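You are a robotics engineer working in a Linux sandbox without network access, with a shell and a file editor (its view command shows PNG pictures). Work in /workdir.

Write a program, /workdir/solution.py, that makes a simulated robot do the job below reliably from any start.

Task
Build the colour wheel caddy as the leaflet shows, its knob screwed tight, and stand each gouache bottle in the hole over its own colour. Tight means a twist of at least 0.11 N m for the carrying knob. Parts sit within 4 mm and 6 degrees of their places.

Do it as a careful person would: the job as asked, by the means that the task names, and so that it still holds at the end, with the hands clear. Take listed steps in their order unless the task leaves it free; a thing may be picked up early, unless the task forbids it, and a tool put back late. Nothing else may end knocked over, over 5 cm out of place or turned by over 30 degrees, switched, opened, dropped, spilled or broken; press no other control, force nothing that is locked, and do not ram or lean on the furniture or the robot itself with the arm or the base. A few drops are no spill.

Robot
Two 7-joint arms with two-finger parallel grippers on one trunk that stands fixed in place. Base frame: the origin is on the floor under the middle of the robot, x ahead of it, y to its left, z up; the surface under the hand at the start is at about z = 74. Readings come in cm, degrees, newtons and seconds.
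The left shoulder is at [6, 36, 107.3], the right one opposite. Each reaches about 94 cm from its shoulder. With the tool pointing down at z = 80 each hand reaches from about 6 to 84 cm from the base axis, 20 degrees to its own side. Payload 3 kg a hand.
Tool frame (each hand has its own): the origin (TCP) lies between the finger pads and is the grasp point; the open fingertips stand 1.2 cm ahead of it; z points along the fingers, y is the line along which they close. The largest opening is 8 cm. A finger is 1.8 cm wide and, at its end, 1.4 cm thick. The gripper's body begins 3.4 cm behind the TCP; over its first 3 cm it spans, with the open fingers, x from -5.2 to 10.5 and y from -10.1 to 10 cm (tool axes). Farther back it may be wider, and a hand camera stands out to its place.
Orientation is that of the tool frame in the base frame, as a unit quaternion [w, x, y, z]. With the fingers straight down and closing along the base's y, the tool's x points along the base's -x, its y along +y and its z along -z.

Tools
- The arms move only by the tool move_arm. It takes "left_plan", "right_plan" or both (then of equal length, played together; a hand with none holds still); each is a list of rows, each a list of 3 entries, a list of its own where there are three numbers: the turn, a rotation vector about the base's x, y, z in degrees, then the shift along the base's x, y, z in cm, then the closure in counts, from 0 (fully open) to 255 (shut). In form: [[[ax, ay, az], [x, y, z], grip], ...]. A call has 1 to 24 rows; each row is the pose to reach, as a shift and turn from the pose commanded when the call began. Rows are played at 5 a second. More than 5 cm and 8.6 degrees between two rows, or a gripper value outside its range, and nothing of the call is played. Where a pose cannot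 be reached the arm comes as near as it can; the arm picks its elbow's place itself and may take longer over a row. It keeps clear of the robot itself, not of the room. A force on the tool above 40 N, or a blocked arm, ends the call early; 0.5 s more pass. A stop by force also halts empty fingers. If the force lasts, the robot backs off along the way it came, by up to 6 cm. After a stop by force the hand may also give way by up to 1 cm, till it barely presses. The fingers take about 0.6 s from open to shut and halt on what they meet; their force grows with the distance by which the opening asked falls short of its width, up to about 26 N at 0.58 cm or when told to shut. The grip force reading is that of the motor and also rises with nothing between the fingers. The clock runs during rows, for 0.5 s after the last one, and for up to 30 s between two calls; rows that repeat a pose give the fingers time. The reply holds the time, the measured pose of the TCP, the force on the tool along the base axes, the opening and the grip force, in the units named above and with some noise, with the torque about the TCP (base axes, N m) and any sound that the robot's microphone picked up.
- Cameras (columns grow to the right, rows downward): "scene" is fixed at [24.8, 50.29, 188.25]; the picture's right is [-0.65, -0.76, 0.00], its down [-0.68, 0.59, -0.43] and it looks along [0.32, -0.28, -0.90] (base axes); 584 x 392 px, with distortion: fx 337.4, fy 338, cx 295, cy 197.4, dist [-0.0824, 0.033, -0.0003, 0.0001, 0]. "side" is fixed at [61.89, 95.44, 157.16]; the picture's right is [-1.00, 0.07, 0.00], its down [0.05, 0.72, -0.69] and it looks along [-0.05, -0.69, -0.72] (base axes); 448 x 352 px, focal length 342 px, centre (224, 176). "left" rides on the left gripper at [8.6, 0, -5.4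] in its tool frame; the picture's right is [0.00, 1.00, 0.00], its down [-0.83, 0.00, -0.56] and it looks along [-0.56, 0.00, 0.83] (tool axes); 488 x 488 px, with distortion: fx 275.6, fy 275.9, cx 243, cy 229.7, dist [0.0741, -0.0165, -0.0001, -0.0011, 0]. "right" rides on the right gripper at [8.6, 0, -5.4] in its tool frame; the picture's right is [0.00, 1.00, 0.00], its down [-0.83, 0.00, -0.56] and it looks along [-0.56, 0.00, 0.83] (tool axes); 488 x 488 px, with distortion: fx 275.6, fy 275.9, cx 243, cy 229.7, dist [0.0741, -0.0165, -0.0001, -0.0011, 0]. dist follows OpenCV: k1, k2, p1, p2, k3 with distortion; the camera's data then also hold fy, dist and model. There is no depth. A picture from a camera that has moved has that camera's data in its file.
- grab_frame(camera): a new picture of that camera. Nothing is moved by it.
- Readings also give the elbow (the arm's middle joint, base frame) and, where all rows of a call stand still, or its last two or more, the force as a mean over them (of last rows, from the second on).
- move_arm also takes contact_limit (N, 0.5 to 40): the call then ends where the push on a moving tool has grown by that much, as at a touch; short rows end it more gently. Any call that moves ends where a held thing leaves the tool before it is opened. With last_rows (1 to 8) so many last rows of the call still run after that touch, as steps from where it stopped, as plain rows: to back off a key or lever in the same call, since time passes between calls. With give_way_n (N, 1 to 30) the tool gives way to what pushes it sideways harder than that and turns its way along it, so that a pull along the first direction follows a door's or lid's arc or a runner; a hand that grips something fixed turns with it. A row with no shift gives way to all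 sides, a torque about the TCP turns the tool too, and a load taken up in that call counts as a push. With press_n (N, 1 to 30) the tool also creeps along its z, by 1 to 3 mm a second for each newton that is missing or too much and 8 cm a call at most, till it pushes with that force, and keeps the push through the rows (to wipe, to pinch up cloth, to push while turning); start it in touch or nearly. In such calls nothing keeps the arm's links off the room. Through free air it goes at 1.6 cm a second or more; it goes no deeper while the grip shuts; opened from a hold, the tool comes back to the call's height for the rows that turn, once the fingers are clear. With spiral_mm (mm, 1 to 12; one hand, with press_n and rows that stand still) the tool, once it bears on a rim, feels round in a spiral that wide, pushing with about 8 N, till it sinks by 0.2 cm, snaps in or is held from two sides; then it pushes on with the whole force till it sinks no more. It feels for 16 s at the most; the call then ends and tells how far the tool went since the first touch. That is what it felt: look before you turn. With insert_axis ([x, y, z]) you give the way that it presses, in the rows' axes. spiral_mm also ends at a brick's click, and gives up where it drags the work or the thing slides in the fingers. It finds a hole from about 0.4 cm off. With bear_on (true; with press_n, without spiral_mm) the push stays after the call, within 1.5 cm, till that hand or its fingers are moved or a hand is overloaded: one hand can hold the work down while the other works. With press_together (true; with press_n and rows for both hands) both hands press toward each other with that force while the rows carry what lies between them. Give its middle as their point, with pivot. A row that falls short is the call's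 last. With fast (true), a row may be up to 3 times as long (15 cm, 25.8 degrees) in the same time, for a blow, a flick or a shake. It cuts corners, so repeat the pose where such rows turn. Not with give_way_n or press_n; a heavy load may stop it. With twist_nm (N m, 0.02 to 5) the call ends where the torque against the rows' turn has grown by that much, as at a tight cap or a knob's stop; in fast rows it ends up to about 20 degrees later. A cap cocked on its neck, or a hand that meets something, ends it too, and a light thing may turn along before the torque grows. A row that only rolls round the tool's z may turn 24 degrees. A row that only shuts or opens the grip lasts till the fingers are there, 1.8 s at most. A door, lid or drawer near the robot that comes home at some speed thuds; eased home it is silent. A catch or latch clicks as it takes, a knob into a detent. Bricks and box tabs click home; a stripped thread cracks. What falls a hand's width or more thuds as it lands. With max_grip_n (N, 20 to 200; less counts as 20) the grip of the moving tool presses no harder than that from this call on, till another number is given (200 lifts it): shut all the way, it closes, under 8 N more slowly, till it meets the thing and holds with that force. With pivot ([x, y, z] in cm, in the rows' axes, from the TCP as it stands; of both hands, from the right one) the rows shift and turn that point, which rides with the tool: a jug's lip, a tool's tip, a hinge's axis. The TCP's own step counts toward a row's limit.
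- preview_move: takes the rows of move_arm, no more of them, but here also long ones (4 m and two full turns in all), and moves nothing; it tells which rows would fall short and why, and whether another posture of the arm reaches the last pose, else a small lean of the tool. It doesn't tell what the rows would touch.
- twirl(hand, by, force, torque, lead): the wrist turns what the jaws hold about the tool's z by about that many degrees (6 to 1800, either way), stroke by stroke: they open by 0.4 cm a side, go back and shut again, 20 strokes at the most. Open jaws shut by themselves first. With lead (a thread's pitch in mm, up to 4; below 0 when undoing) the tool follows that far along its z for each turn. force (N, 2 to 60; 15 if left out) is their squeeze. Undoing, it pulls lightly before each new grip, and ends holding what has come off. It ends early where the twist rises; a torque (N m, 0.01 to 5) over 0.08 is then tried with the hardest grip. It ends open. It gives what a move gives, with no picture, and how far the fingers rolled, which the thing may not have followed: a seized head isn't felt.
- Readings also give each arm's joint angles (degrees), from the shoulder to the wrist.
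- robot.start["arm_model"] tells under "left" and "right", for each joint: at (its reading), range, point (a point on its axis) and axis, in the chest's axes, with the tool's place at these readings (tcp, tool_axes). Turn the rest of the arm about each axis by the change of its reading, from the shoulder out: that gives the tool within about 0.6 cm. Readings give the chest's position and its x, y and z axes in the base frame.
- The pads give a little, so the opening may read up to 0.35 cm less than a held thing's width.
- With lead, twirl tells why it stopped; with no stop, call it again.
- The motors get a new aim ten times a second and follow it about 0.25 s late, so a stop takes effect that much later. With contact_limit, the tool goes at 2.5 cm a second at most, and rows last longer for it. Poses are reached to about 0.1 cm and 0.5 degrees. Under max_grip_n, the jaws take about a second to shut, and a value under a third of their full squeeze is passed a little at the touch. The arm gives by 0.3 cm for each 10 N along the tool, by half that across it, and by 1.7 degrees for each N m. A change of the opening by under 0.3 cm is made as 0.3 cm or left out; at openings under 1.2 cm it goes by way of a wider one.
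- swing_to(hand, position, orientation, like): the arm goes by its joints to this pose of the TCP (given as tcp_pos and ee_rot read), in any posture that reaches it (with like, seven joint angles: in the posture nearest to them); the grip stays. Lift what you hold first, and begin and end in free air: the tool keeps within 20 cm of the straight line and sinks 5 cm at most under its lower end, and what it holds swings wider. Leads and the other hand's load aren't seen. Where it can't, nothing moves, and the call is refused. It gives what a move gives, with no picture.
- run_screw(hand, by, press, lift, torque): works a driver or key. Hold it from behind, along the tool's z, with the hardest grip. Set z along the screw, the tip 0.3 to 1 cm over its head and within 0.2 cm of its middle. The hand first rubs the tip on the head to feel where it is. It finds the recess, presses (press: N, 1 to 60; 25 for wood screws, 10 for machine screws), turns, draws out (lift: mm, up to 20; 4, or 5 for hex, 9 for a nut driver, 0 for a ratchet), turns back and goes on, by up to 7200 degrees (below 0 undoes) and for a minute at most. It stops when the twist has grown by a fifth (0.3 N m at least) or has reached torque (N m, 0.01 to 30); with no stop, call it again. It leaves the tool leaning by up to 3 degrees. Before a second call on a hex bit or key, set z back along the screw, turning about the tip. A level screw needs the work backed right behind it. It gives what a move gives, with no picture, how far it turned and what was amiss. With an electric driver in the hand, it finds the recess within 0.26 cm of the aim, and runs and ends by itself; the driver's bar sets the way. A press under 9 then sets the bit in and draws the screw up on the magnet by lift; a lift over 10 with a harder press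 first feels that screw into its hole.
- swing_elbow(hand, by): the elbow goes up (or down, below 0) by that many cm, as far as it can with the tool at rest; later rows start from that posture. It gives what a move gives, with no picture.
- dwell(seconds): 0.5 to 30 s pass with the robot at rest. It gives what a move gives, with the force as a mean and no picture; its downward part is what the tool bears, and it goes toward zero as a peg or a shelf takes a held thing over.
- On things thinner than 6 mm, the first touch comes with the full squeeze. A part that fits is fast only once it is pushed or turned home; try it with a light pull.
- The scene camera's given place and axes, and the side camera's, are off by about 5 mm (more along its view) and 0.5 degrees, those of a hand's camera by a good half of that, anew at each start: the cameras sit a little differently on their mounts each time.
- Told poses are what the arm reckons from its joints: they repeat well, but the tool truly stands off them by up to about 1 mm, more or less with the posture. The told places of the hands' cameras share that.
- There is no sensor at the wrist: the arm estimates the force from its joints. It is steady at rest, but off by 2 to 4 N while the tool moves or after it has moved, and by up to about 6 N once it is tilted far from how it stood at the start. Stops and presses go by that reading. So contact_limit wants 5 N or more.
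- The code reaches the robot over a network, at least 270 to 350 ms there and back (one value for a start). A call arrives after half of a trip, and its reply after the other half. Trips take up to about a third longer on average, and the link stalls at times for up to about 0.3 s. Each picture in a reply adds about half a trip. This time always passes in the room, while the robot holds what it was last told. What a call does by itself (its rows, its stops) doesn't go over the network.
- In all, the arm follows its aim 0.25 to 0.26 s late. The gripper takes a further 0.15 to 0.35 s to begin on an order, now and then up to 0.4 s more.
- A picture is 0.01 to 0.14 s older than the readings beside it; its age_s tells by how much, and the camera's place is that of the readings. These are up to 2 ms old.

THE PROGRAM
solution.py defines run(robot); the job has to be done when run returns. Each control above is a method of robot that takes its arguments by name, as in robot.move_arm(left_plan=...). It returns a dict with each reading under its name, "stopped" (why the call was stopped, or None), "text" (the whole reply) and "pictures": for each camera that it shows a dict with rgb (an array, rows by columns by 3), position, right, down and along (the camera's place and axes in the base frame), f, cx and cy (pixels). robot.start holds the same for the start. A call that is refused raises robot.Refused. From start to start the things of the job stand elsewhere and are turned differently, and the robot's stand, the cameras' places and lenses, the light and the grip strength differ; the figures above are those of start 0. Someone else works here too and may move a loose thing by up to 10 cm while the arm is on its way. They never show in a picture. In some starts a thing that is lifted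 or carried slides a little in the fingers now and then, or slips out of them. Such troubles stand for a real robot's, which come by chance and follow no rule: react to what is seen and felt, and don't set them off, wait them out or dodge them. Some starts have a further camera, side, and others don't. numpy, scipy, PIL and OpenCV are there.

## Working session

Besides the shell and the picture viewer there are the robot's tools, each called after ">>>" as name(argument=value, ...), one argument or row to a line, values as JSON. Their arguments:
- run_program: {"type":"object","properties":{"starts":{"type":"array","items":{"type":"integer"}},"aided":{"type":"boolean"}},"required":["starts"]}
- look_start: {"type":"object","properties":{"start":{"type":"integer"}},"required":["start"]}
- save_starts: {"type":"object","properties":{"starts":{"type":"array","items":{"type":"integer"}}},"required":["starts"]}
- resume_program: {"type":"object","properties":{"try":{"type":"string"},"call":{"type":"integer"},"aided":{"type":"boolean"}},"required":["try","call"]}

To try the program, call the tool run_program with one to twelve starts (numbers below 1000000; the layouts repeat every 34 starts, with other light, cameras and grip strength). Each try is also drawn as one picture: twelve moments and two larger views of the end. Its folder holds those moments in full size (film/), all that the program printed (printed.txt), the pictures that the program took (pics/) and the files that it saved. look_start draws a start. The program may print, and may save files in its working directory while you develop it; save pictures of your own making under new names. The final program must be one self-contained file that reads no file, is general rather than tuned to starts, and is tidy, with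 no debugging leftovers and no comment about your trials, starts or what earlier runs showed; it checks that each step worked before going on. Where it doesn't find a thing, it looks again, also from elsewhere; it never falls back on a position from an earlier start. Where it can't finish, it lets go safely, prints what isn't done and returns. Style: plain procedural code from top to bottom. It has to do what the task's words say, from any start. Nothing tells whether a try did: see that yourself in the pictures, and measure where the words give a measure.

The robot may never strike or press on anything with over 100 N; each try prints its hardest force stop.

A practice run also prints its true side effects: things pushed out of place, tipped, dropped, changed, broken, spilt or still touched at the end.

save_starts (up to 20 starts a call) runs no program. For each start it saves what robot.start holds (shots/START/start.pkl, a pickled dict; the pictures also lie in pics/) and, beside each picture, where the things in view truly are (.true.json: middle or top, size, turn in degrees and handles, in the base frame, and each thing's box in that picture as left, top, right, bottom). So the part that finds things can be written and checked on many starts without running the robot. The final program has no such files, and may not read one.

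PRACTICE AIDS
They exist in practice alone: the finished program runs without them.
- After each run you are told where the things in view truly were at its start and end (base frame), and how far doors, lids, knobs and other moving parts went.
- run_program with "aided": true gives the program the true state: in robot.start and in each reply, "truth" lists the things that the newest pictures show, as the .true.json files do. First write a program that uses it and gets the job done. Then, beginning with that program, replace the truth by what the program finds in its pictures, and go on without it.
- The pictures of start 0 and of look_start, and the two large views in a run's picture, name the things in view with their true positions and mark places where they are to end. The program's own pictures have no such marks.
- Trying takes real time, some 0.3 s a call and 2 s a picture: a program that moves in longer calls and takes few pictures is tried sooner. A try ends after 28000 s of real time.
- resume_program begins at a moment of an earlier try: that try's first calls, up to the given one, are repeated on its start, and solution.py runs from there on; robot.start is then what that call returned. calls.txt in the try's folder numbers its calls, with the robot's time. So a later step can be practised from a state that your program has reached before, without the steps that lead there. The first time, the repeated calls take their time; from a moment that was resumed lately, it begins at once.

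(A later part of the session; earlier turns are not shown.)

>>> resume_program(
  try="018_start7",
  call=340,
  aided=true,
)

```text
start 7: the program ran to its end; ended at 606 s after 39 calls; force stops 0; side effects: caddy handle is still touched; picture: runs/019_start7/film.png
truly, at the start (base frame, cm): colour wheel base middle [64.3, 10.0, 79.2], turned -85.0 degrees; spacer pillar middle [40.2, 43.8, 76.7], turned -158.0 degrees; spacer pillar middle [58.9, 23.0, 77.3], turned -179.0 degrees; spacer pillar middle [57.3, 46.9, 77.3], turned -55.0 degrees; spacer pillar middle [42.4, 16.0, 76.7], turned 7.0 degrees; guide plate middle [66.7, 36.3, 75.6], turned -85.0 degrees; red gouache bottle middle [66.4, -24.8, 79.4], turned 128.0 degrees; orange gouache bottle middle [81.8, 7.6, 79.4], turned 77.0 degrees; yellow gouache bottle middle [68.8, -17.3, 79.4], turned 72.0 degrees; green gouache bottle middle [93.0, -23.2, 75.5], turned -82.0 degrees; teal gouache bottle middle [63.2, -8.8, 79.4], turned -85.0 degrees; blue gouache bottle middle [80.5, 2.0, 79.4], turned 174.0 degrees; purple gouache bottle middle [75.3, -34.2, 76.9], turned -161.0 degrees; pink gouache bottle middle [74.4, -12.7, 79.4], turned 69.0 degrees; carrying knob middle [51.6, -11.0, 75.9], turned -143.0 degrees; painted t-shirt middle [76.8, -43.1, 76.8], its own corners (two of the hem, then the upper outer ends) [[75.6, -35.1, 74.0], [76.7, -42.6, 74.1], [67.5, -48.8, 74.0], [83.9, -36.7, 74.0]], the middle of its top edge [75.4, -51.5, 74.4], 20% lying open
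truly, at the end (base frame, cm): colour wheel base middle [64.3, 9.7, 79.2], turned -94.0 degrees; spacer pillar middle [61.8, 7.5, 78.6], turned 74.0 degrees; spacer pillar middle [66.5, 7.2, 78.6], turned 138.0 degrees; spacer pillar middle [66.8, 11.9, 78.6], turned 58.0 degrees; guide plate middle [64.4, 9.7, 81.7], turned -93.0 degrees; red gouache bottle middle [66.4, -24.8, 79.4], turned 128.0 degrees; orange gouache bottle middle [81.8, 7.6, 79.4], turned 77.0 degrees; yellow gouache bottle middle [68.8, -17.4, 79.4], turned 72.0 degrees; green gouache bottle middle [93.0, -23.2, 75.5], turned -82.0 degrees; teal gouache bottle middle [63.2, -8.9, 79.4], turned -85.0 degrees; blue gouache bottle middle [80.5, 1.9, 79.4], turned 174.0 degrees; purple gouache bottle middle [75.3, -34.2, 76.9], turned -161.0 degrees; pink gouache bottle middle [74.4, -12.7, 79.4], turned 69.0 degrees; carrying knob middle [64.3, 9.7, 85.9], turned 131.0 degrees; caddy project board middle [66.3, 10.1, 74.8], turned -85.0 degrees; caddy leaflet middle [95.1, 12.9, 87.2], turned -85.0 degrees
0 42.1 [-0.3, 0.8, 0.7] [0.07, 0.12, -0.04] 3.48 None  kno[64.2, 9.7, 86.0]/0/161.0 bas[64.2, 9.7, 79.3]/0/-92.0
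open 42.1 [0.2, 1.4, 0.4] [-0.14, 0.18, -0.06] 4.59 None  kno[64.2, 9.7, 85.9]/0/161.0 bas[64.2, 9.7, 79.2]/0/-92.0
grip 42.2 [1.3, 1.4, 0.2] [-0.07, 0.2, -0.14] 3.48 None  kno[64.2, 9.7, 85.9]/0/161.0 bas[64.2, 9.7, 79.2]/0/-92.0
0 39.9 [-5.0, 4.2, 14.7] [-0.19, 0.26, 0.37] 3.48 None  kno[64.2, 9.7, 85.9]/0/158.0 bas[64.2, 9.7, 79.2]/0/-92.0
1 37.0 [-4.4, 2.6, 14.1] [-0.26, 0.15, 0.37] 3.48 None  kno[64.2, 9.7, 85.9]/0/156.0 bas[64.2, 9.7, 79.2]/0/-92.0
2 34.1 [-6.7, 3.3, 16.5] [-0.09, 0.17, 0.43] 3.48 None  kno[64.2, 9.7, 85.9]/0/153.0 bas[64.2, 9.7, 79.2]/0/-92.0
3 31.1 [-2.2, 1.4, 15.3] [0.06, 0.24, 0.44] 3.48 None  kno[64.2, 9.7, 85.9]/0/150.0 bas[64.2, 9.7, 79.2]/0/-92.0
4 28.2 [-0.7, 1.5, 13.2] [0.02, 0.18, 0.41] 3.51 None  kno[64.2, 9.7, 85.9]/0/147.0 bas[64.2, 9.7, 79.2]/0/-92.0
5 25.5 [-1.2, -0.1, 13.9] [0.31, 0.44, 0.53] 3.51 None  kno[64.3, 9.7, 85.9]/0/144.0 bas[64.3, 9.7, 79.2]/0/-93.0
6 22.3 [-1.4, 3.2, 15.9] [0.0, 0.29, 0.72] 3.51 None  kno[64.3, 9.7, 85.9]/0/142.0 bas[64.3, 9.7, 79.2]/0/-93.0
7 19.3 [0.3, 1.6, 14.6] [-0.1, 0.43, 0.8] 3.51 None  kno[64.3, 9.7, 85.9]/0/139.0 bas[64.3, 9.7, 79.2]/0/-94.0
8 16.8 [1.5, 1.0, 13.8] [-0.38, 0.01, 0.75] 3.51 None  kno[64.3, 9.7, 85.9]/0/137.0 bas[64.3, 9.7, 79.2]/0/-94.0
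9 13.7 [1.6, 2.1, 14.6] [-0.16, 0.19, 0.75] 3.51 None  kno[64.3, 9.7, 85.9]/0/135.0 bas[64.3, 9.7, 79.2]/0/-94.0
10 5.4 [-2.7, 6.3, 27.4] [-0.29, 0.3, 0.72] 3.51 None  kno[64.3, 9.7, 85.9]/0/134.0 bas[64.3, 9.7, 79.2]/0/-94.0
11 -1.9 [0.0, 2.7, 28.2] [-0.21, 0.24, 0.83] 3.48 None  kno[64.3, 9.7, 85.9]/0/134.0 bas[64.3, 9.7, 79.2]/0/-94.0
12 -10.6 [-0.9, 0.2, 27.0] [0.03, 0.23, 0.9] 3.51 None  kno[64.3, 9.7, 85.9]/0/133.0 bas[64.3, 9.7, 79.2]/0/-94.0
13 -19.0 [-1.3, 3.6, 28.4] [-0.25, 0.15, 0.69] 3.48 None  kno[64.3, 9.7, 85.9]/0/132.0 bas[64.3, 9.7, 79.2]/0/-94.0
14 -26.2 [0.2, 0.0, 29.0] [0.06, 0.2, 0.86] 3.51 None  kno[64.3, 9.7, 85.9]/0/131.0 bas[64.3, 9.7, 79.2]/0/-94.0
15 -34.8 [-2.1, 1.6, 29.8] [-0.01, 0.3, 0.82] 3.51 None  kno[64.3, 9.7, 85.9]/0/131.0 bas[64.3, 9.7, 79.2]/0/-94.0
```

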